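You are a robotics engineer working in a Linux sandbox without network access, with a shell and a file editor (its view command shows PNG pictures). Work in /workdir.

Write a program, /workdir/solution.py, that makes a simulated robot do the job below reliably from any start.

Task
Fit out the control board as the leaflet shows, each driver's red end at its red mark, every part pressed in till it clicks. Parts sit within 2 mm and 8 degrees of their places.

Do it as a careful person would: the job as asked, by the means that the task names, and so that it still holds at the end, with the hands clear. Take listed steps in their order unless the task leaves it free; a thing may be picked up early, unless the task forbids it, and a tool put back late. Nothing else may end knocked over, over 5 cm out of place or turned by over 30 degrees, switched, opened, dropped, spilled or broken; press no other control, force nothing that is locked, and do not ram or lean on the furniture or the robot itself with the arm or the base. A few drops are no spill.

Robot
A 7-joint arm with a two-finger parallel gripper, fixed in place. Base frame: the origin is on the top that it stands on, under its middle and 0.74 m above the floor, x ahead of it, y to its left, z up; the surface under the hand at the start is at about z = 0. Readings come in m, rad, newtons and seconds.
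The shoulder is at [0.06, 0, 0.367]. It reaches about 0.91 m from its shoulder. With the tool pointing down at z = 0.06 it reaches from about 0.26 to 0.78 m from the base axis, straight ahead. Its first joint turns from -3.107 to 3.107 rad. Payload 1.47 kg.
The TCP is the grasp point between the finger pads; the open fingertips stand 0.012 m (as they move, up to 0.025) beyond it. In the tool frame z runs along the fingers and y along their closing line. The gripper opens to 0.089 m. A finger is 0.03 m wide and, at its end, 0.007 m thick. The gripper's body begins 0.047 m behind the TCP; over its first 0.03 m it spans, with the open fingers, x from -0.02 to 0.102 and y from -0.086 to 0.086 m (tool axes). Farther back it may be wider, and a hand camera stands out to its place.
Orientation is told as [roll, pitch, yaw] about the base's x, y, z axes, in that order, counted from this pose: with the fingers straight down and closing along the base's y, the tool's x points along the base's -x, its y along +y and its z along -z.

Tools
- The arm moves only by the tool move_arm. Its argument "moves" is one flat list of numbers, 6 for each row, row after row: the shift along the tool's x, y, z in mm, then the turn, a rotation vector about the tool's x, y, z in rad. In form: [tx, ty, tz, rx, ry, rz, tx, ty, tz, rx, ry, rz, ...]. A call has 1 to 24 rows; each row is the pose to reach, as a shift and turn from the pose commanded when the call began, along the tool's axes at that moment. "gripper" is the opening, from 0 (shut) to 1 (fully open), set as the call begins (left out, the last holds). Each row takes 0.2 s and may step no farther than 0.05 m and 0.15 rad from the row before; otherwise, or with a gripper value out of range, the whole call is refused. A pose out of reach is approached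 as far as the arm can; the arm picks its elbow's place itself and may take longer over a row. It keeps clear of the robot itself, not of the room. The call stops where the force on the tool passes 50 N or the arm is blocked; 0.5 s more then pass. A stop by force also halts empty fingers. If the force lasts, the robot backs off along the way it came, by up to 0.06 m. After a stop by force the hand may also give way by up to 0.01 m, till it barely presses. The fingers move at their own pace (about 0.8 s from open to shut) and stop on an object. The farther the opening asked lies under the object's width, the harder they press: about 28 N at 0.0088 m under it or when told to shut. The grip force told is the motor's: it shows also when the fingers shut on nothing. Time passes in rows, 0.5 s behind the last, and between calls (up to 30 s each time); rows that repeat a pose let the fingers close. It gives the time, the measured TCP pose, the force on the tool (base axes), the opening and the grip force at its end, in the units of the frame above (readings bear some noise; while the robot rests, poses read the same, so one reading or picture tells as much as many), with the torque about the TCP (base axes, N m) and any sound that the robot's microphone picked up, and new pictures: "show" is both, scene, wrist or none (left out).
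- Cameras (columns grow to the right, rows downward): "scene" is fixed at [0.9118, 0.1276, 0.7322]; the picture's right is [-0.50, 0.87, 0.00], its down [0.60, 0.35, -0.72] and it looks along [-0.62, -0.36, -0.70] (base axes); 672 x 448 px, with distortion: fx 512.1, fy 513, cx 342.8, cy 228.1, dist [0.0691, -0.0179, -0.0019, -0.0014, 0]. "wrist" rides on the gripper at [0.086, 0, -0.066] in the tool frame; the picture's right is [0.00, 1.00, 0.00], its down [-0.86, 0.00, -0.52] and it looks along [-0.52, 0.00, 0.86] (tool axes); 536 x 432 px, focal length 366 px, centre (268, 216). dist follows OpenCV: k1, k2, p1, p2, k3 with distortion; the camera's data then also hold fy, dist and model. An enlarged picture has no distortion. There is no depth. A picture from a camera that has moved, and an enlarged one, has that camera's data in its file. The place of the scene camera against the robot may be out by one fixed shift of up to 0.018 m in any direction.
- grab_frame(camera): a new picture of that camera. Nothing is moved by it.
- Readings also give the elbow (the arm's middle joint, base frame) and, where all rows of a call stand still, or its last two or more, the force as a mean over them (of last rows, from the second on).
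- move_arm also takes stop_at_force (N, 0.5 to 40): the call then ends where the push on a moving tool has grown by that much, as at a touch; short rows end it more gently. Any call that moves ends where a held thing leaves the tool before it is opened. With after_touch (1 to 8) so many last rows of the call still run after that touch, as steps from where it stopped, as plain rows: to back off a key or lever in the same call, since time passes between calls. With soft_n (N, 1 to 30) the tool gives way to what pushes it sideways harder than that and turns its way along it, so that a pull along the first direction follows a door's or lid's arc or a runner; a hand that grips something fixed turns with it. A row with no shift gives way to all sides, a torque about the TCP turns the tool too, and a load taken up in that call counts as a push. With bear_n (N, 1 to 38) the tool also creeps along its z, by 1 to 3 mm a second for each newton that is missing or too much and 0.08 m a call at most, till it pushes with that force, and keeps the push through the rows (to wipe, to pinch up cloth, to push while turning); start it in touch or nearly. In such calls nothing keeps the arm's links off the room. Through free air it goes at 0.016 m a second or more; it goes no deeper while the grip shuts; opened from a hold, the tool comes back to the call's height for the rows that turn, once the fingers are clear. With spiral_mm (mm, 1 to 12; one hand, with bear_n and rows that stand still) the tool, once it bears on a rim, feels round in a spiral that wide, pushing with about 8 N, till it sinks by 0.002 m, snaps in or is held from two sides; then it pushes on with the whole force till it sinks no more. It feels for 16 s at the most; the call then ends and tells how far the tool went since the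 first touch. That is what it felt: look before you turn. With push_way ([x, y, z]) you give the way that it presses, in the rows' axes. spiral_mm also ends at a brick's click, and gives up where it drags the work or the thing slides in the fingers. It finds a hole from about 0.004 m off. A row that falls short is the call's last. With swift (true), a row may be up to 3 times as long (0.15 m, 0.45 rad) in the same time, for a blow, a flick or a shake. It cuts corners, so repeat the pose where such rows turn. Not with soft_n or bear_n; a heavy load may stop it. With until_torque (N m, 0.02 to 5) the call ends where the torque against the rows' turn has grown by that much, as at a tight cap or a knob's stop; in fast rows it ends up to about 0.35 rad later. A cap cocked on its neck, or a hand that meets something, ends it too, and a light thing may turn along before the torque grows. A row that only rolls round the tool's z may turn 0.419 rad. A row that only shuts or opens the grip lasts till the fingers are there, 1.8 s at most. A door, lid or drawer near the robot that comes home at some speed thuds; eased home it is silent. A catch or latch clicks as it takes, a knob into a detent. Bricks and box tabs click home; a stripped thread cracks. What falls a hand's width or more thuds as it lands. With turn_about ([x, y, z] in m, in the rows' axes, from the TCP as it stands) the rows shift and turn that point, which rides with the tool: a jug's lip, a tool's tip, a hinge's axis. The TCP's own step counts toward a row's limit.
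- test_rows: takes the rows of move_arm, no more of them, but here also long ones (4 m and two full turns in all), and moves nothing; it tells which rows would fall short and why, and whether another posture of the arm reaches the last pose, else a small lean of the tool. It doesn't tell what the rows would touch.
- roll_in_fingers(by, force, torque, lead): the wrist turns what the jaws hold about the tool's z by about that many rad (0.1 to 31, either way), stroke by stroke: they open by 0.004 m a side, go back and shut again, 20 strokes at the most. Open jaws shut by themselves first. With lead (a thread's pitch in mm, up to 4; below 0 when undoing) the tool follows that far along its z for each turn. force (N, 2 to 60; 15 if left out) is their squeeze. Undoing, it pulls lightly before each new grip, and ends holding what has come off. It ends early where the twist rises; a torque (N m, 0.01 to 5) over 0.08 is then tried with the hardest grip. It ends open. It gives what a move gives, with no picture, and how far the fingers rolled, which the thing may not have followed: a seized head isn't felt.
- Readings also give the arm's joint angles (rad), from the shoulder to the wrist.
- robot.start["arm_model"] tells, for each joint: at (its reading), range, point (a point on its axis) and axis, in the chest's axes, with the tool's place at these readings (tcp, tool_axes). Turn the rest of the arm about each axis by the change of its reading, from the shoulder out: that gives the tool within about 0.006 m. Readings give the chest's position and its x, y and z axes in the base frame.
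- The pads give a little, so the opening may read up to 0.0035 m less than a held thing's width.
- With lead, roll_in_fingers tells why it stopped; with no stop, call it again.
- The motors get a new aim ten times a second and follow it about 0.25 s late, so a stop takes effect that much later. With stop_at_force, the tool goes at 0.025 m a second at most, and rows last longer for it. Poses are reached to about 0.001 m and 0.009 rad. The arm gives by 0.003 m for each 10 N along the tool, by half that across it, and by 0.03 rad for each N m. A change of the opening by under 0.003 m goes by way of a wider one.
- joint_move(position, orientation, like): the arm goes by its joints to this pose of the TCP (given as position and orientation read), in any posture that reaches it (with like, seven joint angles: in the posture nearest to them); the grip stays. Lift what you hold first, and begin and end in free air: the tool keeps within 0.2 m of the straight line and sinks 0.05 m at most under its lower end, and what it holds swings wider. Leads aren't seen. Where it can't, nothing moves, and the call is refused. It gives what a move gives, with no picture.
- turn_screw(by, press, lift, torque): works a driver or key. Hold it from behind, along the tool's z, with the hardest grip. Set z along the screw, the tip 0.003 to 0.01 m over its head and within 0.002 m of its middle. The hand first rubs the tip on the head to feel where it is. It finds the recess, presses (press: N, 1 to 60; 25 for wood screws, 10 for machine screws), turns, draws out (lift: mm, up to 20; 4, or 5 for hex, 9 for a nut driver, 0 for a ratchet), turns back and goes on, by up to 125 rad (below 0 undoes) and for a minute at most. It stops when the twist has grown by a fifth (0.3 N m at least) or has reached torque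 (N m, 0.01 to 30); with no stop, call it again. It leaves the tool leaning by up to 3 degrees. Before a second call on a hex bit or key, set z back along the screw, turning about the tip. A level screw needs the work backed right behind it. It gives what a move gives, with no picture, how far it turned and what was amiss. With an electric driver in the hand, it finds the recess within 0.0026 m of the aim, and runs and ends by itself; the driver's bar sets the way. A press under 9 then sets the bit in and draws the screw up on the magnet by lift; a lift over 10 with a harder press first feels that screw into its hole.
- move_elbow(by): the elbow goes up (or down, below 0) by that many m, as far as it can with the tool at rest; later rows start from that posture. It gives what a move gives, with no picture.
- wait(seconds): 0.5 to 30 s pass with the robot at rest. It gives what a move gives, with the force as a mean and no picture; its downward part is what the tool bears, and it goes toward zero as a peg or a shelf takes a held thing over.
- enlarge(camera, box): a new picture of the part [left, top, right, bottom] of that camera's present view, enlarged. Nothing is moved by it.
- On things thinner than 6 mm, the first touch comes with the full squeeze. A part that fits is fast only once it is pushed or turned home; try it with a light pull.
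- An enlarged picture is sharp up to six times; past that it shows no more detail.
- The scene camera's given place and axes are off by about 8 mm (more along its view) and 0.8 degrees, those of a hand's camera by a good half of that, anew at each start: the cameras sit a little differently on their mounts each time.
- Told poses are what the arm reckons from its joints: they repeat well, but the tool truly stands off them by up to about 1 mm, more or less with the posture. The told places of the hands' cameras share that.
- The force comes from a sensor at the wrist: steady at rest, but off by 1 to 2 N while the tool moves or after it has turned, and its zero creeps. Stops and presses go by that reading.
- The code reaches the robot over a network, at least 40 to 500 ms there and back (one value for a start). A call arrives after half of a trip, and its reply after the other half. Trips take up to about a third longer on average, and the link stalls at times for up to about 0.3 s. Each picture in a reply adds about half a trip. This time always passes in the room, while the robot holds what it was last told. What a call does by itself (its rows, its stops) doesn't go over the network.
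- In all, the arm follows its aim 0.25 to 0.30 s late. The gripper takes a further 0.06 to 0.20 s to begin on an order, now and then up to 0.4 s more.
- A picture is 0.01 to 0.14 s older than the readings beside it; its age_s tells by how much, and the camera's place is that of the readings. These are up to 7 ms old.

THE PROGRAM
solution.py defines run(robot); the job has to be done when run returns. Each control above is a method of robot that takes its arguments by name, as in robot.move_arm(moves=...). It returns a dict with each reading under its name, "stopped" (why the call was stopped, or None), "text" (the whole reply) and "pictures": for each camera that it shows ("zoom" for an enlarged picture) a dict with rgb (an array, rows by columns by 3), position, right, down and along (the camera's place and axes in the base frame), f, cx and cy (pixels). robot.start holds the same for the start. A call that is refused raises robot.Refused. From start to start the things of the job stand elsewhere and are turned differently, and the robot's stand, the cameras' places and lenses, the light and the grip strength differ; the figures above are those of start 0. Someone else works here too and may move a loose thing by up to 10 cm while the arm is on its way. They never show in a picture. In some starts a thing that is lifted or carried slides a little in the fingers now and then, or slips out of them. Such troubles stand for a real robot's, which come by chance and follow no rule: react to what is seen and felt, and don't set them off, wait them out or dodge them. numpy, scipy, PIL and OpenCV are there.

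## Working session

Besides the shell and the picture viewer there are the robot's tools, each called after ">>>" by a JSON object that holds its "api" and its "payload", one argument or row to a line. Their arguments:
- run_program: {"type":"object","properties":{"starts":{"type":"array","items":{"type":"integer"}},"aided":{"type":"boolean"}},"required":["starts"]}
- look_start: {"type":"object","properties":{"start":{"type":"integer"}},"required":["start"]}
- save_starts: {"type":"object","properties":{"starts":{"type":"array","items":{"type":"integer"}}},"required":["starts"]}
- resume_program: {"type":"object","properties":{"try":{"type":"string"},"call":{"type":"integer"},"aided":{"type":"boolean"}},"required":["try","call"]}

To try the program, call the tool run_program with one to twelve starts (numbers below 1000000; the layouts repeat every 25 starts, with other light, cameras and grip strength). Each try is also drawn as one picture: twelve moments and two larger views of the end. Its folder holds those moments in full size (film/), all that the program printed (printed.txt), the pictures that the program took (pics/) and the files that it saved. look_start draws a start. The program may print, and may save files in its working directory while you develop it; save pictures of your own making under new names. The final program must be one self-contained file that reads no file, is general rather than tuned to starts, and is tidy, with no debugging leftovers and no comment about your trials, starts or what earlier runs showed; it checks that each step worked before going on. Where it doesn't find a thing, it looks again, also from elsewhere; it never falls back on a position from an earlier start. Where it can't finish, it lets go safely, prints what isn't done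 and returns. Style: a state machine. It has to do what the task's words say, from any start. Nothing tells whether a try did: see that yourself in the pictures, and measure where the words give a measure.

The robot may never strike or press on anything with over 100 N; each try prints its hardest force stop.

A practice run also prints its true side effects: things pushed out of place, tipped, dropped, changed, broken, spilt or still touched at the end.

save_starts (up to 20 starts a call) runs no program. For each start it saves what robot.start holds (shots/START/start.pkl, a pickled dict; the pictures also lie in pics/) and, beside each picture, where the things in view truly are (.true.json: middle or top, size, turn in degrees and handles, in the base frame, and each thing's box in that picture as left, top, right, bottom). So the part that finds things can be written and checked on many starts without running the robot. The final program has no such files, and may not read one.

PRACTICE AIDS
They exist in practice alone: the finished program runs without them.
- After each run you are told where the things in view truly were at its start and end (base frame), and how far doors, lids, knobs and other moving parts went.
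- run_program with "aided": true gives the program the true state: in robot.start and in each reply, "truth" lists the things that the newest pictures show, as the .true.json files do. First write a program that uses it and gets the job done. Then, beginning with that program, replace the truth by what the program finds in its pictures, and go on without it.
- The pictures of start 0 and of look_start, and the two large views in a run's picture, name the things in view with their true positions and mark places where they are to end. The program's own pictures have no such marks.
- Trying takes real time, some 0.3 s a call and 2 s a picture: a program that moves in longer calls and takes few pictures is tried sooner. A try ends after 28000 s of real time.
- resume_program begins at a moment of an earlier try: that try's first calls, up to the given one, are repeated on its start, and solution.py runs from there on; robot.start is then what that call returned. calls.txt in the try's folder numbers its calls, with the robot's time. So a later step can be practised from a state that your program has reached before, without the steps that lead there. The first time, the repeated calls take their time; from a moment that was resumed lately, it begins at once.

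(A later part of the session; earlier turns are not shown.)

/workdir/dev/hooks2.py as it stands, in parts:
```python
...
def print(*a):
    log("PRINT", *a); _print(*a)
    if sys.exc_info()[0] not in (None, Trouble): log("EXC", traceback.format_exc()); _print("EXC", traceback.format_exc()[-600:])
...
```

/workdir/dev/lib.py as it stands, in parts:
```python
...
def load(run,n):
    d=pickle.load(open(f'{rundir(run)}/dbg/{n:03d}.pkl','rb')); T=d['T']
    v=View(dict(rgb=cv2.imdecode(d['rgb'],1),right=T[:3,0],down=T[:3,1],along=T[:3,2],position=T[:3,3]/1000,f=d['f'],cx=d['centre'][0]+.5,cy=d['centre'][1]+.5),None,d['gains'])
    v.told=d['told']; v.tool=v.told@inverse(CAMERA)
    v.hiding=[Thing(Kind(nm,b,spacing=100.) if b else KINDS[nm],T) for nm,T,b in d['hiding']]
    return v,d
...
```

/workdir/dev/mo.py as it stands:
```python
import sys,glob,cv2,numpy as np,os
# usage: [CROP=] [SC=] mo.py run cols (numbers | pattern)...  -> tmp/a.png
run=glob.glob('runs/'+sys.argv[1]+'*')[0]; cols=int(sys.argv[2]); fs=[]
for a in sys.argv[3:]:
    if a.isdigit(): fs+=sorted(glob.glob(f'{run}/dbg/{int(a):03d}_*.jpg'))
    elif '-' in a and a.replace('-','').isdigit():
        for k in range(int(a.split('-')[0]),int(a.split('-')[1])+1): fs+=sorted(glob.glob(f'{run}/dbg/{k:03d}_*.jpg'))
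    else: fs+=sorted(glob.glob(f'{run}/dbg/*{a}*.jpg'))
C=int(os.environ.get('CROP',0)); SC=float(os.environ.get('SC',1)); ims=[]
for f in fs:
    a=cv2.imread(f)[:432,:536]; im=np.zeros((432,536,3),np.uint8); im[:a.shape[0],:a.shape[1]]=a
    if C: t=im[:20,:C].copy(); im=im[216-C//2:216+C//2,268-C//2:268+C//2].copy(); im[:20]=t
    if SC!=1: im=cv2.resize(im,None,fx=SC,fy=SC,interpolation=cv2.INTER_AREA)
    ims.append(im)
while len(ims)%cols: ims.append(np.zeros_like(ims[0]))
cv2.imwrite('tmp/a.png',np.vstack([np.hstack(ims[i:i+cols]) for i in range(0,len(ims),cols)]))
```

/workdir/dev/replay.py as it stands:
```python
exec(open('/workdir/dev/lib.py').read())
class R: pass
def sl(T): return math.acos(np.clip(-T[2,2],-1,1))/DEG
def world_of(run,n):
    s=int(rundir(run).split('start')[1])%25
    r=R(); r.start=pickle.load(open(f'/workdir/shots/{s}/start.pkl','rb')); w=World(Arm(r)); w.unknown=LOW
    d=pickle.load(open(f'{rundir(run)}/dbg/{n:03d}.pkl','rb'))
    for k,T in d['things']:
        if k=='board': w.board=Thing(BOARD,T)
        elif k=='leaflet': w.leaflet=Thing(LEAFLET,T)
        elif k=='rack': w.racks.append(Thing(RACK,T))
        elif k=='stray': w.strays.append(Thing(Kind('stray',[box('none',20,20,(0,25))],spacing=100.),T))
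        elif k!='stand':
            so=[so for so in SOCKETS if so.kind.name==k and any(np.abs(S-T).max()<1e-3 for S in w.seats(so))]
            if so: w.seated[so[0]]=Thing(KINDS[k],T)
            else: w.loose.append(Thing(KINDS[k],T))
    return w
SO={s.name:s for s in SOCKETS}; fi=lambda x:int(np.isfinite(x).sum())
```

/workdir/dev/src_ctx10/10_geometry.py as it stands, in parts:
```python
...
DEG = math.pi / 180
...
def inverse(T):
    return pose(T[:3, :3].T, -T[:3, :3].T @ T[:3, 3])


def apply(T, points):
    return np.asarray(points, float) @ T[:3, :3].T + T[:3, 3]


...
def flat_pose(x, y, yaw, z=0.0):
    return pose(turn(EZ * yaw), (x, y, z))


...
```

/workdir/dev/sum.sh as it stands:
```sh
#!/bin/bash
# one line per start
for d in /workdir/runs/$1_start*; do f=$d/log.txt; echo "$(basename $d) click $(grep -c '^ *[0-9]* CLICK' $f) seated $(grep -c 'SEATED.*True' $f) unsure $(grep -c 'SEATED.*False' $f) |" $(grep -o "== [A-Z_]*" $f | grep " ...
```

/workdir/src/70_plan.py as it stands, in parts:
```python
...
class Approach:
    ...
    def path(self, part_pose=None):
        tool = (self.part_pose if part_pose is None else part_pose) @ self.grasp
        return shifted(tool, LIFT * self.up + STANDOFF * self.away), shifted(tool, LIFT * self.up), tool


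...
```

```bash
cd /workdir; dev/sum.sh 031; python3 dev/slips.py '031' | cut -c1-200; grep -n "no longer between\|did not close" -B8 runs/031_start67/log.txt runs/031_start61/log.txt | cut -c1-220; grep -h "BAD\|swing " runs/031_*/log.txt | cut -c1-200 | head -30
```

```text
031_start46 click 12 seated 12 unsure 0 | lay_down:1 look_for_it:3 pluck:1 rake:2 recover:3 replan:5 bad 0 exc 0 thud 0
031_start56 click 12 seated 12 unsure 0 | rake:1 replan:1 bad 0 exc 0 thud 0
031_start61 click 12 seated 12 unsure 0 | lay_down:1 look_for_it:3 make_out:1 pluck:3 rake:5 recover:4 replan:3 search:2 bad 0 exc 0 thud 0
031_start66 click 12 seated 12 unsure 0 | replan:5 search:1 bad 0 exc 0 thud 0
031_start67 click 12 seated 12 unsure 0 | rake:1 recover:1 replan:3 bad 0 exc 0 thud 0
031_start69 click 12 seated 12 unsure 0 | replan:2 bad 0 exc 0 thud 0
031_start71 click 12 seated 12 unsure 0 | feel:7 look_for_it:2 rake:1 recover:2 replan:5 bad 0 exc 0 thud 0
031_start74 click 12 seated 12 unsure 0 | replan:3 bad 0 exc 0 thud 0
031_start46 23 axis driver BRING  from [-226  -96] to [-29  27] stop None land (array([-123,  -53]), 7, '99') 
031_start46 23 axis driver BRING  from [-123  -53] to [  72 -151] stop None land (array([-123, -132]), 7, '99') 
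031_start46 23 red fuse BRING  from [-171  -52] to [-58  -6] stop None land None 
031_start61 18 axis driver BRING  from [-153    0] to [ 0 27] stop None land (array([-145,  -30]), 11, '0') 
031_start61 18 narrow plug BRING  from [245   7] to [ 17 -36] stop None land (array([243,   7]), 10, '0') 
031_start71 22 axis driver BRING  from [-226  -95] to [-29  27] stop None land (array([-106,  -51]), 7, '100') 
031_start71 22 axis driver ALIGN  from [-271   96] to [ 0 27] stop (array([-1, 26]), 68) land (array([ 35, -22]), 19, '97') 
runs/031_start67/log.txt-224-  480    footprints rack [0.12, 0.1, 0.1, 0.08, 0.08, 0.07]
runs/031_start67/log.txt-225-  486   #105 id yellow fuse mid [ 406.  -408.4    2.1] yaw -107 tilt 87 q 0.87 s 0.78 (free 0.88 0.80 low -0.4) rest d 167 6.1s
runs/031_start67/log.txt-226-  489   #106 id red fuse mid [ 398.8 -449.7    2.1] yaw -91 tilt 87 q 0.90 s 0.90 (free 0.91 0.92 low -1.0) rest d 163 3.2s
runs/031_start67/log.txt-227-  489 #107 scan: loose 7 racks 4 strays 9
runs/031_start67/log.txt-228-  492   plan yellow fuse w19.0 slant 4>4 final False to [351. -64.  17.] grip [ 6.1  0.  26. ] 2.4s
runs/031_start67/log.txt-229-  492 == REACH 20 A t333
runs/031_start67/log.txt-230-  496   refit #108 q 0.90 s 0.83 [-0.01 0.05 -0.21 | 0.3 0.6 0.2]
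runs/031_start67/log.txt-231-  499   refit #109 q 0.00 s 0.05 [0.06 -0.12 -0.00 | -0.0 0.0 0.0]
runs/031_start67/log.txt:232:  499 PRINT Trouble: the part is no longer between the fingers.
--
runs/031_start61/log.txt-428- 1209   #171 id red fuse mid [225.2 -74.    2.1] yaw -170 tilt 87 q 0.85 s 0.86 (free 0.89 0.90 low -1.2) rest d 170 3.5s
runs/031_start61/log.txt-429- 1209 #172 scan: loose 6 racks 5 strays 9
runs/031_start61/log.txt-430- 1209   plan red fuse None 0.6s
runs/031_start61/log.txt-431- 1209 == PLUCK 10 A t932
runs/031_start61/log.txt-432- 1215   PLUCK plan red fuse w21.0 slant 17 5.4s
runs/031_start61/log.txt-433- 1215 == REACH 10 A t932
runs/031_start61/log.txt-434- 1223   refit #173 q 0.87 s 0.89 [-0.99 -0.03 -0.34 | 0.3 0.3 -0.1]
runs/031_start61/log.txt-435- 1225   refit #174 q 0.02 s 0.71 [0.22 0.15 -0.35 | 0.0 -0.0 0.0]
runs/031_start61/log.txt:436: 1225 PRINT Trouble: the part is no longer between the fingers.
--
runs/031_start61/log.txt-454- 1261   plan red fuse None 0.7s
runs/031_start61/log.txt-455- 1261 == PLUCK 10 A t987
runs/031_start61/log.txt-456- 1267   PLUCK plan red fuse w13.0 slant 5 6.2s
runs/031_start61/log.txt-457- 1267 == REACH 10 A t987
runs/031_start61/log.txt-458- 1274   refit #182 q 0.86 s 0.85 [-0.68 -0.12 -0.10 | 0.3 0.1 0.1]
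runs/031_start61/log.txt-459- 1277   refit #183 q 0.82 s 0.81 [0.62 0.97 -0.93 | 0.7 0.2 0.2]
runs/031_start61/log.txt-460- 1278    fingers 11.2 -> 11.0 F [ 0.1 -0.2  1.2] 0.8
runs/031_start61/log.txt-461- 1280    fingers 8.0 -> 6.8 F [ 1.  -0.9  2. ] 1.6
runs/031_start61/log.txt:462: 1280 PRINT Trouble: the fingers did not close on the part.
  502    swing True [-0.53  0.97 -0.03  1.33 -0.3   1.45 -0.44] got [-0.5   0.96 -0.07  1.33 -0.27  1.44 -0.45] F [ 1.4  0.  -4. ]
  955    swing True [-0.79  0.65 -0.    2.48 -0.1  -1.04  0.  ] got [-0.78  0.65 -0.02  2.48 -0.11 -1.04  0.02] F [ 0.5 -3.3  2.5]
  956    swing True [-0.79  0.98 -0.    2.31 -0.09 -1.2  -0.01] got [-0.77  0.98 -0.02  2.31 -0.1  -1.2   0.01] F [ 0.7 -3.5  2.6]
   78    swing True [-0.56 -0.03  0.    2.3  -0.07  1.04 -0.31] got [-0.23 -0.03 -0.32  2.3  -0.08  1.03 -0.3 ] F [-0.4 -0.5 -0.1]
  560    swing True [-1.02 -0.01 -0.    2.55  0.    0.59 -0.63] got [-0.57 -0.01 -0.46  2.56 -0.01  0.59 -0.62] F [-0.1 -0.3 -0.2]
  954    swing True [-0.87  0.02 -0.    2.88 -0.04  0.51 -0.04] got [-0.27  0.02 -0.59  2.88 -0.01  0.5  -0.06] F [0.1 0.1 0.1]
    2    swing True [-0.67  0.02  0.    1.95  0.26  1.65 -2.67] got [-0.41  0.02 -0.26  1.96  0.26  1.65 -2.68] F [ 0.1 -0.6 -0.1]
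  426    swing True [-0.07 -0.01 -0.06  2.83 -0.01  0.43 -1.61] got [ 0.28 -0.01 -0.41  2.84 -0.02  0.43 -1.6 ] F [-0.4  0.2 -0.4]
  840    swing False [ 1.53  0.42 -1.6   3.06  1.04  0.41  1.54] got [ 1.01  0.26 -1.46  2.83  0.36  0.7   0.81] F [ 0.3 -0.7 -0.2]
  841    swing False [ 1.53  0.42 -1.6   3.06  1.04  0.41  1.54] got [ 1.27  0.36 -1.52  2.94  0.73  0.57  1.16] F [ 0.2  0.3 -0.1]
  842    swing False [ 1.53  0.42 -1.6   3.06  1.04  0.41  1.54] got [ 1.41  0.41 -1.56  3.    0.9   0.5   1.35] F [ 0.   0.3 -0.6]
  851    swing True [-0.66 -0.01 -0.    2.9   0.07  0.5   0.06] got [-0.25 -0.01 -0.41  2.9   0.06  0.5   0.07] F [-0.1  0.  -0.2]
  863    swing True [ 0.12  0.   -0.78  2.85  0.05  0.64 -0.23] got [-0.25  0.   -0.4   2.85  0.05  0.64 -0.22] F [-0.3 -0.1  0.2]
  865    swing False [ 1.52  0.42 -1.6   3.06  1.03  0.41 -1.6 ] got [ 1.04  0.28 -1.51  2.85  0.47  0.69 -0.78] F [-0.1 -0.1 -0.2]
  866    swing False [ 1.52  0.42 -1.6   3.06  1.03  0.41 -1.6 ] got [ 1.3   0.35 -1.57  2.96  0.75  0.55 -1.18] F [-0.2 -1.   0.3]
  866    swing False [ 1.52  0.42 -1.6   3.06  1.03  0.41 -1.6 ] got [ 1.42  0.38 -1.59  3.01  0.88  0.48 -1.38] F [ 0.2  0.  -0.1]
  874    swing True [-0.66 -0.01 -0.    2.9   0.07  0.5   0.06] got [-0.2  -0.01 -0.47  2.9   0.06  0.5   0.06] F [ 0.  -0.3 -0.3]
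 1247    swing True [-0.7   0.   -0.    3.01 -0.    0.12 -1.09] got [-0.4   0.   -0.29  3.02  0.01  0.12 -1.1 ] F [ 0.6 -0.4 -0.3]
  923    swing False [-0.2  -0.15  0.1   3.06  1.25  0.23  1.04] got [-0.77 -0.17  0.04  3.07  0.28  0.41  0.26] F [-0.1 -0.2 -0.1]
  924    swing False [-0.2  -0.15  0.1   3.06  1.25  0.23  1.04] got [-0.53 -0.17  0.12  3.06  0.79  0.32  0.63] F [ 0.2 -0.5  0.1]
  926    swing False [-0.2  -0.15  0.1   3.06  1.25  0.23  1.04] got [-0.42 -0.16  0.17  3.06  1.04  0.28  0.81] F [ 0.6 -0.2  0.1]
  928    swing False [-0.2  -0.15  0.1   3.06  1.24  0.23  1.04] got [-0.42 -0.16  0.17  3.06  1.04  0.28  0.81] F [ 0.6 -0.2  0.1]
  930    swing False [-0.2  -0.15  0.1   3.06  1.24  0.23  1.04] got [-0.37 -0.16  0.21  3.06  1.15  0.27  0.93] F [ 0.3  0.  -0.2]
  931    swing False [-0.2  -0.15  0.1   3.06  1.24  0.23  1.04] got [-0.35 -0.16  0.22  3.05  1.22  0.25  0.97] F [ 0.5 -0.3  0.2]
  566    swing True [-0.86  0.4  -0.03  2.24 -0.41  0.8  -0.56] got [-0.81  0.4  -0.08  2.24 -0.39  0.79 -0.58] F [2.1 1.9 3.2]
    8    swing True [ 1.1  -0.02  0.    2.64 -0.74  0.47  1.75] got [ 0.81 -0.02  0.29  2.64 -0.73  0.47  1.75] F [-1.7  0.6 -0.6]
  664    swing True [ 0.54 -0.   -0.33  2.92 -0.08  0.24 -0.96] got [ 0.99  0.   -0.78  2.92 -0.07  0.24 -0.96] F [-0.1 -0.1 -0.2]
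  533    swing True [-0.77  1.05  0.01  1.15  0.05  1.59  0.03] got [-0.75  1.05 -0.02  1.15  0.07  1.59  0.02] F [-1.1  4.1  0.2]
  536    swing True [-0.84 -0.01  0.15  2.93  0.16  0.27  0.73] got [-0.04 -0.02 -0.67  2.93  0.11  0.27  0.77] F [ 0.1 -0.2 -0.3]
  665    swing True [-0.14 -0.03 -0.    3.04 -0.01  0.14 -0.07] got [ 0.1  -0.03 -0.26  3.04 -0.07  0.14 -0.03] F [ 0.   0.3 -0.3]
```

```bash
cd /workdir && grep -v "footprints\|boardfit\|LAG\|PRESS \|board here\|swing \|scan:" runs/031_start61/log.txt | awk '$1>=1080 && $1<=1480' | cut -c1-170
```

```text
 1081 == INSPECT 10 A t797
 1087   #149 id red fuse mid [ 654.7 -392.2    2.1] yaw 113 tilt 87 q 0.88 s 0.91 (free 0.89 0.91 low -0.6) rest d 159 2.5s
 1091   plan red fuse w19.0 slant 4>4 final False to [ 468. -300.   17.] grip [-6.1  0.  26. ] 3.7s
 1091 == REACH 10 A t800
 1099   refit #151 q 0.01 s 0.42 [0.16 -0.17 -0.22 | 0.1 0.2 0.0]
 1099 == INSPECT 10 A t816
 1101 == SEARCH 10 A t819
 1108   #153 id red fuse mid [ 743.6 -410.3    2.2] yaw -69 tilt 87 q 0.90 s 0.87 (free 0.91 0.90 low 0.2) rest d 310 2.5s
 1108 == INSPECT 10 A t824
 1112   #155 id red fuse mid [ 744.2 -410.6    2.2] yaw -70 tilt 87 q 0.89 s 0.84 (free 0.92 0.89 low -2.1) rest d 157 2.5s
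 1113   plan red fuse None 0.7s
 1113 == RAKE 10 A t828
 1125 == INSPECT 10 A t846
 1132   #157 id red fuse mid [ 710.1 -409.4    2.1] yaw -70 tilt 87 q 0.83 s 0.87 (free 0.84 0.87 low -0.7) rest d 233 2.5s
 1134   plan red fuse w19.0 slant 27>27 final False to [230. -62.  17.] grip [ 7.7  0.  27. ] 2.4s
 1134 == REACH 10 A t852
 1141   refit #159 q 0.86 s 0.92 [0.50 -0.11 0.08 | 0.1 -0.3 0.2]
 1143   refit #160 q 0.79 s 0.87 [0.22 0.33 -0.68 | -0.2 0.2 -0.3]
 1146    fingers 0.0 -> 18.6 F [-0.1  0.5  0.7] 24.8
 1149 == BRING 10 A t870
 1149   grip #161 q 0.74 s 0.90  change [-0.04 0.05 0.15 | 0.2 -0.2 -0.0] w 18.6 
 1157   grip #162 q 0.77 s 0.88  change [0.16 -0.00 -0.17 | -0.1 0.1 0.0] w 18.6 
 1157 == SET_DOWN 10 A t878
 1162    ! t884 [230.5 -68.   44.5] F [ 0.6 -0.1  0.2] stopped in row 8: force
 1164 == INSPECT 10 A t887
 1170   #163 id red fuse mid [237.3 -88.    2.1] yaw 20 tilt 87 q 0.89 s 0.87 (free 0.91 0.89 low -0.6) rest d 159 2.9s
 1170 == INSPECT 10 A t890
 1175   #165 id red fuse mid [237.5 -88.    2.2] yaw -160 tilt 87 q 0.87 s 0.82 (free 0.89 0.83 low -0.3) rest d 217 2.6s
 1177   plan red fuse w19.0 slant 19>19 final False to [230. -62.  17.] grip [ 3.3  0.  27.5] 2.6s
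 1177 == REACH 10 A t895
 1182   refit #167 q 0.94 s 0.93 [0.21 -0.37 0.37 | -0.4 0.0 0.0]
 1185   refit #168 q 0.00 s 0.79 [-0.00 0.44 -0.55 | -0.1 -0.3 0.0]
 1187    fingers 0.0 -> 18.6 F [0.  0.2 0.1] 25.3
 1190 == BRING 10 A t915
 1190   grip #169 q 0.46 s 0.88  change [-0.25 0.05 0.13 | -0.2 0.1 -0.0] w 18.6 
 1196   grip #170 q 0.77 s 0.90  change [-0.19 0.00 0.21 | -0.1 -0.3 0.0] w 18.6 
 1196 == SET_DOWN 10 A t919
 1201    ! t925 [230.  -68.6  43.8] F [ 0.  -0.9  0.6] stopped in row 10: force
 1203 == INSPECT 10 A t929
 1209   #171 id red fuse mid [225.2 -74.    2.1] yaw -170 tilt 87 q 0.85 s 0.86 (free 0.89 0.90 low -1.2) rest d 170 3.5s
 1209   plan red fuse None 0.6s
 1209 == PLUCK 10 A t932
 1215   PLUCK plan red fuse w21.0 slant 17 5.4s
 1215 == REACH 10 A t932
 1223   refit #173 q 0.87 s 0.89 [-0.99 -0.03 -0.34 | 0.3 0.3 -0.1]
 1225   refit #174 q 0.02 s 0.71 [0.22 0.15 -0.35 | 0.0 -0.0 0.0]
 1225 PRINT Trouble: the part is no longer between the fingers.
 1225 == RECOVER 10 A t949
 1227 == INSPECT 10 A t952
 1233   #175 id red fuse mid [224.7 -74.2   2.2] yaw 10 tilt 87 q 0.87 s 0.93 (free 0.85 0.89 low -0.9) rest d 221 2.6s
 1234   plan red fuse None 0.7s
 1234 == RAKE 10 A t957
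 1245 == INSPECT 10 A t976
 1251   #177 id wide plug mid [ 296.  -206.6    9.4] yaw 126 tilt 0 q 0.60 s 0.89 (free 0.60 0.89 low -0.8) rest d 154 2.9s
 1254   #178 id red fuse mid [228.9 -82.7   2.1] yaw 39 tilt 87 q 0.84 s 0.84 (free 0.86 0.87 low -1.2) rest d 174 3.7s
 1255 == INSPECT 10 A t980
 1260   #180 id red fuse mid [228.8 -83.    2.2] yaw 39 tilt 87 q 0.86 s 0.88 (free 0.86 0.90 low -0.5) rest d 221 2.6s
 1261   plan red fuse None 0.7s
 1261 == PLUCK 10 A t987
 1267   PLUCK plan red fuse w13.0 slant 5 6.2s
 1267 == REACH 10 A t987
 1274   refit #182 q 0.86 s 0.85 [-0.68 -0.12 -0.10 | 0.3 0.1 0.1]
 1277   refit #183 q 0.82 s 0.81 [0.62 0.97 -0.93 | 0.7 0.2 0.2]
 1278    fingers 11.2 -> 11.0 F [ 0.1 -0.2  1.2] 0.8
 1280    fingers 8.0 -> 6.8 F [ 1.  -0.9  2. ] 1.6
 1280 PRINT Trouble: the fingers did not close on the part.
 1280 == RECOVER 10 A t1009
 1282 == INSPECT 10 A t1012
 1288   #184 id red fuse mid [227.5 -81.1   2.2] yaw 38 tilt 87 q 0.85 s 0.87 (free 0.85 0.89 low -0.7) rest d 222 2.9s
 1289   plan red fuse None 0.6s
 1289 == RAKE 10 A t1017
 1305 == INSPECT 10 A t1038
 1313   #186 id red fuse mid [230.  -84.4   2.2] yaw -139 tilt 87 q 0.86 s 0.84 (free 0.86 0.82 low -0.5) rest d 170 3.0s
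 1313 == INSPECT 10 A t1043
 1321   #188 id red fuse mid [230.1 -84.4   2.2] yaw -139 tilt 87 q 0.86 s 0.89 (free 0.86 0.90 low -0.1) rest d 221 2.8s
 1322   plan red fuse None 0.7s
 1322 == PLUCK 10 A t1049
 1326   PLUCK plan red fuse w12.0 slant 17 4.4s
 1326 == REACH 10 A t1049
 1333   refit #190 q 0.91 s 0.90 [-0.22 -0.20 -0.25 | 0.5 -0.1 -0.1]
 1335   refit #191 q 0.87 s 0.90 [0.34 -0.10 0.08 | -0.0 0.1 0.0]
 1337    fingers 10.2 -> 12.5 F [-0.4 -0.6  0.3] 4.3
 1340 == LAY_DOWN 10 A t1070
 1360    ! t1092 [ 342.4 -335.9   26.9] F [-0.5  0.   0.3] stopped in row 11: force
 1362 == LOOK_FOR_IT 10 A t1097
 1367   #192 id red fuse mid [ 361.1 -350.     2.2] yaw 136 tilt 87 q 0.90 s 0.86 (free 0.91 0.88 low 0.2) rest d 310 2.4s
 1371 == INSPECT 10 A t1104
 1375   #195 id red fuse mid [ 361.1 -350.2    2.2] yaw -44 tilt 87 q 0.91 s 0.86 (free 0.91 0.90 low 0.0) rest d 158 2.0s
 1378   plan red fuse w19.0 slant 4>4 final False to [ 468. -299.   17.] grip [ 6.1  0.  26. ] 2.5s
 1378 == REACH 10 A t1107
 1383   refit #197 q 0.88 s 0.80 [-0.14 0.15 -0.32 | 0.4 0.1 -0.2]
 1385   refit #198 q 0.36 s 0.83 [0.38 -0.13 0.34 | 0.1 -0.2 -0.1]
 1388    fingers 0.0 -> 18.6 F [-0.5  0.3 -0.2] 25.6
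 1392 == BRING 10 A t1126
 1393   grip #207 q 0.29 s 0.76  change [0.40 0.02 -0.29 | -0.2 0.3 0.2] w 18.6 
 1397   grip #208 q 0.85 s 0.89  change [-0.06 -0.03 0.06 | 0.1 0.1 0.1] w 18.6 
 1397 == SET_DOWN 10 A t1129
 1401    ! t1134 [ 460.3 -299.1   42.2] F [-0.1 -0.4  0.3] stopped in row 8: force
 1403 == INSPECT 10 A t1138
 1407   #209 id red fuse mid [ 465.4 -299.7   17.1] yaw 90 tilt 87 q 0.87 s 0.85 (free 0.90 0.88 low 13.5) rest d 156 1.7s
 1408   plan red fuse w19.0 slant 72>15 final True to [ 336. -105.   21.] grip [-7.4  0.  33.1] 0.5s
 1408 == REACH 10 A t1141
 1416   refit #211 q 0.92 s 0.92 [-0.51 -0.25 -0.77 | 0.1 -0.6 0.3]
 1419   refit #212 q 0.83 s 0.90 [0.51 0.39 0.25 | 0.0 -0.2 -0.1]
 1421    fingers 0.0 -> 18.6 F [ 0.4 -0.1  0.2] 24.8
 1425 == BRING 10 A t1162
 1426   grip #213 q 0.83 s 0.93  change [0.28 -0.26 0.24 | 0.6 0.7 -0.4] w 18.6 
 1426 == REPLAN 10 A t1162
 1426   plan red fuse w19.0 slant -1>16 final True to [ 336. -105.   21.] grip [-6.7 -0.3 34.4] 0.6s
 1426 == BRING 10 A t1162
 1427   grip #214 q 0.82 s 0.91  change [-0.04 0.00 0.05 | 0.1 0.2 -0.0] w 18.6 
 1442   grip #231 q 0.61 s 0.48  change [-0.30 0.00 0.46 | -0.9 0.0 0.5] w 18.6 
 1448 == ALIGN 10 A t1181
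 1451   grip #242 q 0.51 s 0.71  change [-0.12 0.01 0.09 | -0.8 0.1 -0.5] w 18.6 OFF [0.25 0.18 9.07 | -0.3 0.4 0.8]
 1463    ! t1193 [347.9 -93.7  51.8] F [-3.9  0.3 12.5] heard: snap
 1464 CLICK 10 A cam 90 [-0.02 -0.60 -0.67 | -0.2 -0.5 0.6] pokes 0
 1464 == RELEASE 10 A t1195
 1468   refit #243 q 0.86 s 0.90 [0.43 -0.73 -0.35 | -0.1 0.7 -0.1]
 1469 SEATED 10 A pokes 0 carries 5 [-0.53 0.13 -0.29 | 0.5 -0.4 -0.1] True
 1469 == INSPECT HOT END t1198
 1473   #245 id narrow plug mid [ 497.5 -237.4    9.9] yaw -91 tilt 0 q 0.89 s 0.88 (free 0.91 0.92 low -1.1) rest d 159 1.3s
 1473   plan narrow plug w13.2 slant 0>0 final True to [ 344. -156.   22.] grip [ 0.5  0.  28.6] 0.6s
 1473 == REACH HOT END t1203
 1476   refit #247 q 0.93 s 0.94 [-0.19 -0.15 -0.71 | 0.2 0.4 -0.0]
 1479   refit #248 q 0.88 s 0.88 [0.00 -0.10 -0.05 | -0.3 0.1 -0.0]
```

```bash
cd /workdir && python3 dev/mo.py 031_start61 3 162 164 166 170 172 174
```

```text
(no output)
```

View /workdir/tmp/a.png

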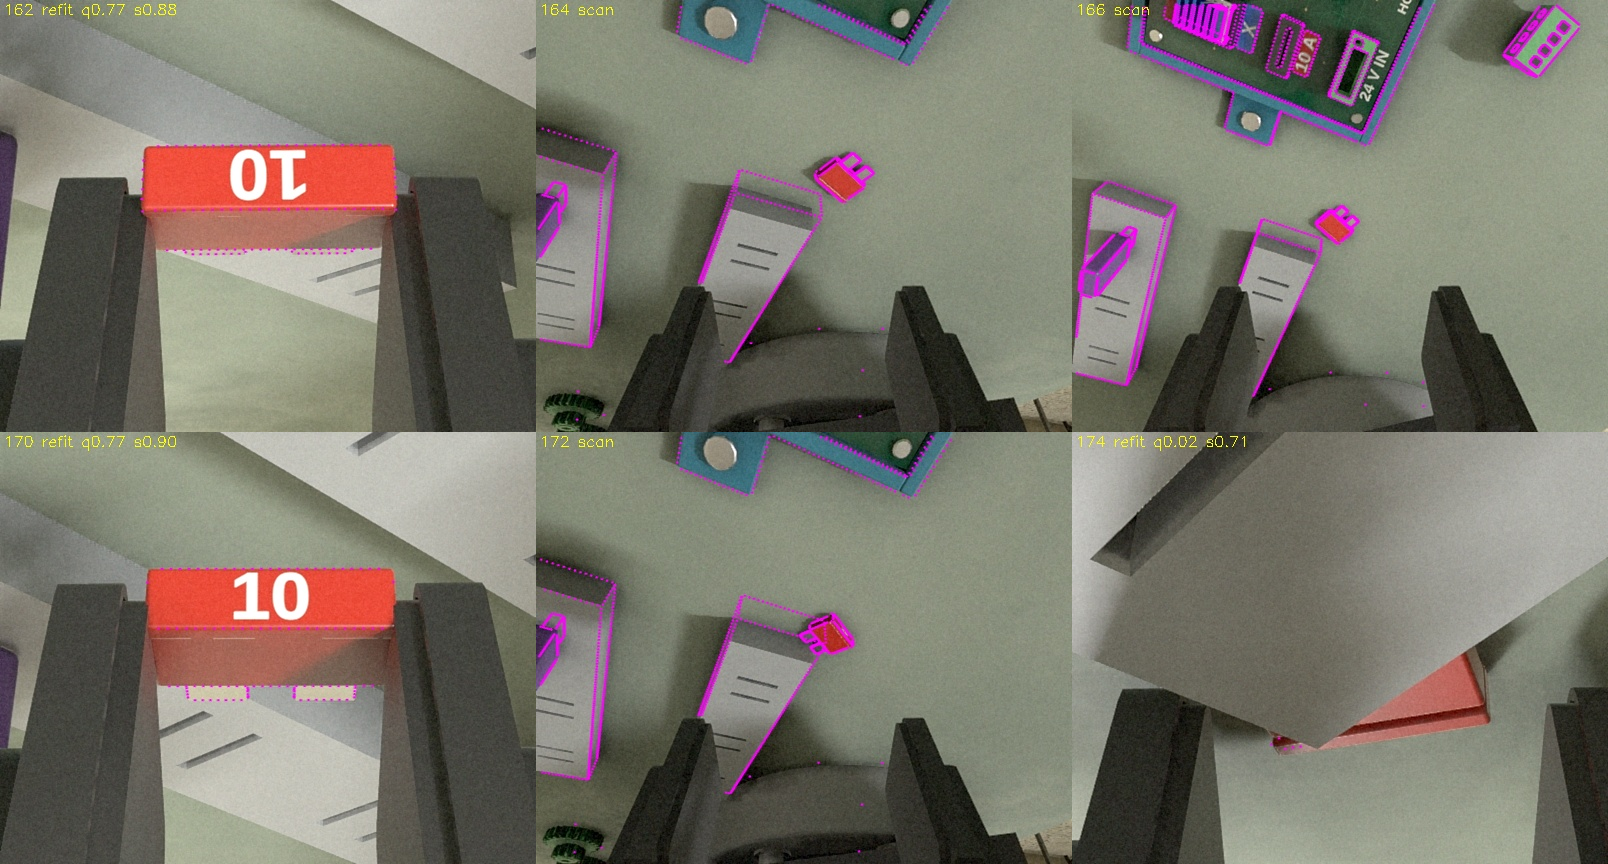

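```bash
cd /workdir && export OMP_NUM_THREADS=1 OPENBLAS_NUM_THREADS=1 && grep -n "def find_footprints" -A42 src/30_vision.py; grep -n "^def fit_edges" -A48 src/30_vision.py
```

```text
267:def find_footprints(kind, views, centre, reach, yaws, cell=3.0):
268-    """Places where the views, laid flat, show the footprint of a kind: (score, pose), the best first."""
269-    material, level, granted, rectangles = FOOTPRINTS[kind]
270-    steps = np.arange(-reach, reach + 1, cell)
271-    grid = np.stack([*np.meshgrid(steps + centre[0], steps + centre[1]), np.full((len(steps),) * 2, level)], -1)
272-    total, count = np.zeros((2, len(steps), len(steps)), np.float32)
273-    for view in views:
274-        seen = view.sees(view.on_level(view.project(grid), 0), 2)
275-        total += seen * view.likeness(grid, material)
276-        count += seen
277-    evidence = 2 * np.where(count > 0, total / np.maximum(count, 1), np.float32(granted)) - 1
278-    spans = [(weight, *box(material, x, y, 0)[1:3]) for weight, x, y in rectangles]
279-    size = round(max(np.linalg.norm(np.maximum(np.abs(lo), np.abs(hi))) for _, lo, hi in spans) / cell)
280-    offsets = np.stack(np.meshgrid(*[np.arange(-size, size + 1) * cell] * 2), -1)
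281-    scores = []
282-    for yaw in yaws:
283-        local = offsets @ turn(EZ * yaw)[:2, :2]
284-        template = sum(weight * ramp(np.minimum(local - lo[:2], hi[:2] - local).min(-1), cell) for weight, lo, hi in spans)
285-        template /= np.abs(template).sum()
286-        scores.append(cv2.filter2D(evidence, -1, template.astype(np.float32), borderType=cv2.BORDER_REPLICATE))
287-    best, which = np.max(scores, 0), np.argmax(scores, 0)
288-    peaks = np.argwhere(best >= cv2.dilate(best, np.ones((9, 9), np.uint8)))
289-    peaks = sorted(map(tuple, peaks), key=lambda p: -best[p])[:12]
290-    return [(best[p], flat_pose(*grid[p][:2], yaws[which[p]])) for p in peaks]
291-
292-
293-def centred_leaflet(T, views):
294-    """A pose of the leaflet's face, slid along its foot to where the views show most paper."""
295-    x, z = np.meshgrid(np.arange(-500, 501, 2.0), np.arange(6, 60, 4.0))
296-    grid = apply(T, np.stack([x, 0 * x, z], -1))
297-    evidence = sum(view.sees(grid, 2) * (view.likeness(grid, "paper") - 0.4) for view in views).sum(0)
298-    width = round(LEAFLET.shape.high[0])
299-    return shifted(T, T[:3, 0] * x[0, np.convolve(evidence, np.ones(width), "same").argmax()])
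300-
301-
302-def distinct(candidates, count, apart):
303-    """The best poses among these (merit, pose) whose orientations lie apart."""
304-    kept = []
305-    for _, T in sorted(candidates, key=lambda c: -c[0]):
306-        if len(kept) < count and all(np.sum(T[:3, :3] * other[:3, :3]) < 1 + 2 * math.cos(apart) for other in kept):
307-            kept.append(T)
308-    return kept
309-
175:def fit_edges(shape, T, views, prior, reaches, anchor=None, limit=500):
176-    """Move a shape till its edges lie on those in the views. Gives the pose, its weight matrix,
177-    the share of the edges that were found in place, and the length of all that should show."""
178-    anchor = T if anchor is None else anchor
179-    weight, support, length = prior, 0.0, 0.0
180-    for reach in reaches:
181-        sets = [e for e in (Edges(shape, T, view, limit) for view in views) if len(e.index) > 5]
182-        if not sets:
183-            break
184-        for edges in sets:
185-            edges.search(T, reach)
186-        residual, jacobian = (np.concatenate(x) for x in zip(*(e.linearised(T) for e in sets)))
187-        trust = np.concatenate([e.weight for e in sets])
188-        scale = np.concatenate([np.full(len(e.index), max(e.reach / 4, 0.5)) for e in sets])
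189-        offset, step = difference(T, anchor), np.zeros(6)
190-        for widen in (3, 2, 1.5, 1, 1, 1):
191-            w = 0.1 * trust / ((widen * scale) ** 2 + (residual + jacobian @ step) ** 2)
192-            weight = (jacobian.T * w) @ jacobian + prior
193-            step = -np.linalg.solve(weight, (jacobian.T * w) @ residual + prior @ offset)
194-        T = nudged(T, step)
195-        lengths = np.concatenate([np.where(e.inner == e.outer, 0.3, 1) * e.spacing for e in sets])
196-        close = np.exp(-((residual + jacobian @ step) / np.maximum(2 * scale, 1.5)) ** 2)
197-        support, length = np.average(close * np.concatenate([e.strength for e in sets]), weights=lengths, returned=True)
198-    return T, weight, support, length
199-
200-
201-class Patch:
202-    """A square of a view about a point, resampled, for comparing areas of colour with a shape."""
203-
204-    def __init__(self, view, middle, radius, cell):
205-        self.view, self.middle, self.cell = view, middle, cell
206-        self.pitch = cell * view.scale_at(middle)
207-        steps = np.arange(-round(radius / cell), round(radius / cell) + 1) * self.pitch
208-        self.uv = view.project(middle) + np.stack(np.meshgrid(steps, steps), -1)
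209-        self.hsv = to_hsv(view.sample(self.uv, max(0.7, round(0.8 * self.pitch) / 2)))
210-        self.rays = view.rays(self.uv)
211-        self.hidden, backdrop = (x.reshape(self.uv.shape[:2]) for x in first_hit(view.hiding, view.eye, self.rays.reshape(-1, 3)))
212-        self.novel = 1 - likeness(self.hsv, backdrop)   # what the known things do not account for
213-        self.usable = view.shows(self.uv) & (self.hidden > (middle - view.eye) @ view.T[:3, 2])
214-        self.maps = {}
215-
216-    def likeness(self, material):
217-        if material not in self.maps:
218-            self.maps[material] = likeness(self.hsv, material)
219-        return self.maps[material]
220-
221-    def draw(self, shape, T):
222-        """The materials that the shape would show: a window of the patch, and its labels."""
223-        cells = (self.view.project(apply(T, shape.corners.reshape(-1, 3))) - self.uv[0, 0]) / self.pitch
```

```bash
cd /workdir && export OMP_NUM_THREADS=1 OPENBLAS_NUM_THREADS=1 && ls runs/031_start61 && cat > dev/racktest.py <<'E'
exec(open('/workdir/dev/replay.py').read())
import re
def true_racks(s):
    out={}
    for f in glob.glob(f'/workdir/shots/{s%25}/pics/*.true.json')+[f for d in glob.glob('/workdir/runs/*_start*') if int(d.split('start')[1])%25==s%25 for f in glob.glob(d+'/pics/000*.true.json')+glob.glob(d+'/*.true.json')]:
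        for t in json.load(open(f))['things']:
            if t['name']=='module rack': out[tuple(np.round(t['centre'],2))]=flat_pose(*(1000*np.array(t['centre'][:2])),t['yaw']*DEG)
    return list(out.values())
def err(T,TR):
    t=min(TR,key=lambda t:np.linalg.norm(t[:2,3]-T[:2,3]),default=None)
    if t is None or np.linalg.norm(t[:2,3]-T[:2,3])>70: return None
    return apply(inverse(t),T[:3,3])[:2]
def scans(run): return sorted(int(os.path.basename(f)[:3]) for f in glob.glob(run+'/dbg/*_scan.jpg'))
if __name__=='__main__':
  for run in sorted(glob.glob('/workdir/runs/0[23][15679]_start*')):
    s=int(run.split('start')[1]); TR=true_racks(s); ns=scans(run)
    if not ns: continue
    d=pickle.load(open(f'{run}/dbg/{ns[len(ns)*2//3]:03d}.pkl','rb'))
    print(os.path.basename(run),' '.join('?' if (e:=err(T,TR)) is None else '(%.0f,%.0f)'%tuple(e) for k,T in d['things'] if k=='rack'))
E
python3 dev/racktest.py
```

```text
calls.txt
dbg
film
film.png
log.txt
pics
printed.txt
solution.py
021_start0 (2,-0) ? (1,-0) (0,0)
021_start16 (-1,2) ? ? ? ?
021_start5 ? (-2,-1) (-1,-0) (-1,0)
021_start6 (1,-0) (1,-1) ? ?
021_start7 (-0,0) (0,-0) ? (-1,-1)
021_start9 ? (-0,0) ? ?
025_start26 ? ? (3,1) (0,1)
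025_start35 (-1,0) ? ? (-0,0)
025_start42 (1,-1) ? ? ?
025_start43 ? ? (2,-1) (2,-2)
025_start47 (-1,0) ? ? (-2,-0)
025_start48 ? ? (-1,-0) (0,-0)
026_start25 (0,0) (-0,0) ? (-7,-0)
026_start28 (-0,0) ? (-0,1) ?
026_start30 (-0,-0) (-0,-1) ? (-3,-7)
026_start33 ? ? (-4,0) (-1,1)
026_start36 (0,1) (0,0) ? ? ?
026_start37 ? (-0,0) (-0,-1) (1,-0)
026_start45 (0,-0) ? (0,-1) ?
027_start27 (-1,-1) (-1,-0) ? (-1,-0)
027_start29 (-0,-1) ? ? (1,-1)
027_start31 (1,-1) ? ? (1,-0)
027_start32 (2,-1) (-0,-1) (0,-1) ?
027_start34 ? (-0,1) ? ?
027_start38 (-1,1) (-1,-2) (0,1) ?
027_start39 ? ? (1,-0) (-0,-0)
027_start40 (0,1) (0,2) (0,1) (-0,0)
029_start41 ? ? (3,1) ?
029_start44 ? (1,1) (1,0) ?
029_start46 ? ? (1,-0) (1,-2) ?
029_start49 ? ? (3,-1) ?
029_start52 (-2,-1) ? (18,-0) (0,-2)
029_start54 (1,0) (5,1) ? ?
029_start58 (0,0) ? ? (-1,-1)
029_start62 (-1,0) ? (-1,-0) (0,-0)
031_start46 ? ? (1,-1) (1,-0)
031_start56 (-1,0) (-0,0) ? ?
031_start61 ? ? ? (-1,-0) (-0,1)
031_start66 (-0,0) ? ? ?
031_start67 (1,0) ? ? ?
031_start69 (-0,-2) (-2,-2) ? ?
031_start71 (-0,-1) ? ? (-1,-0)
031_start74 (1,-1) ? ? ?
```

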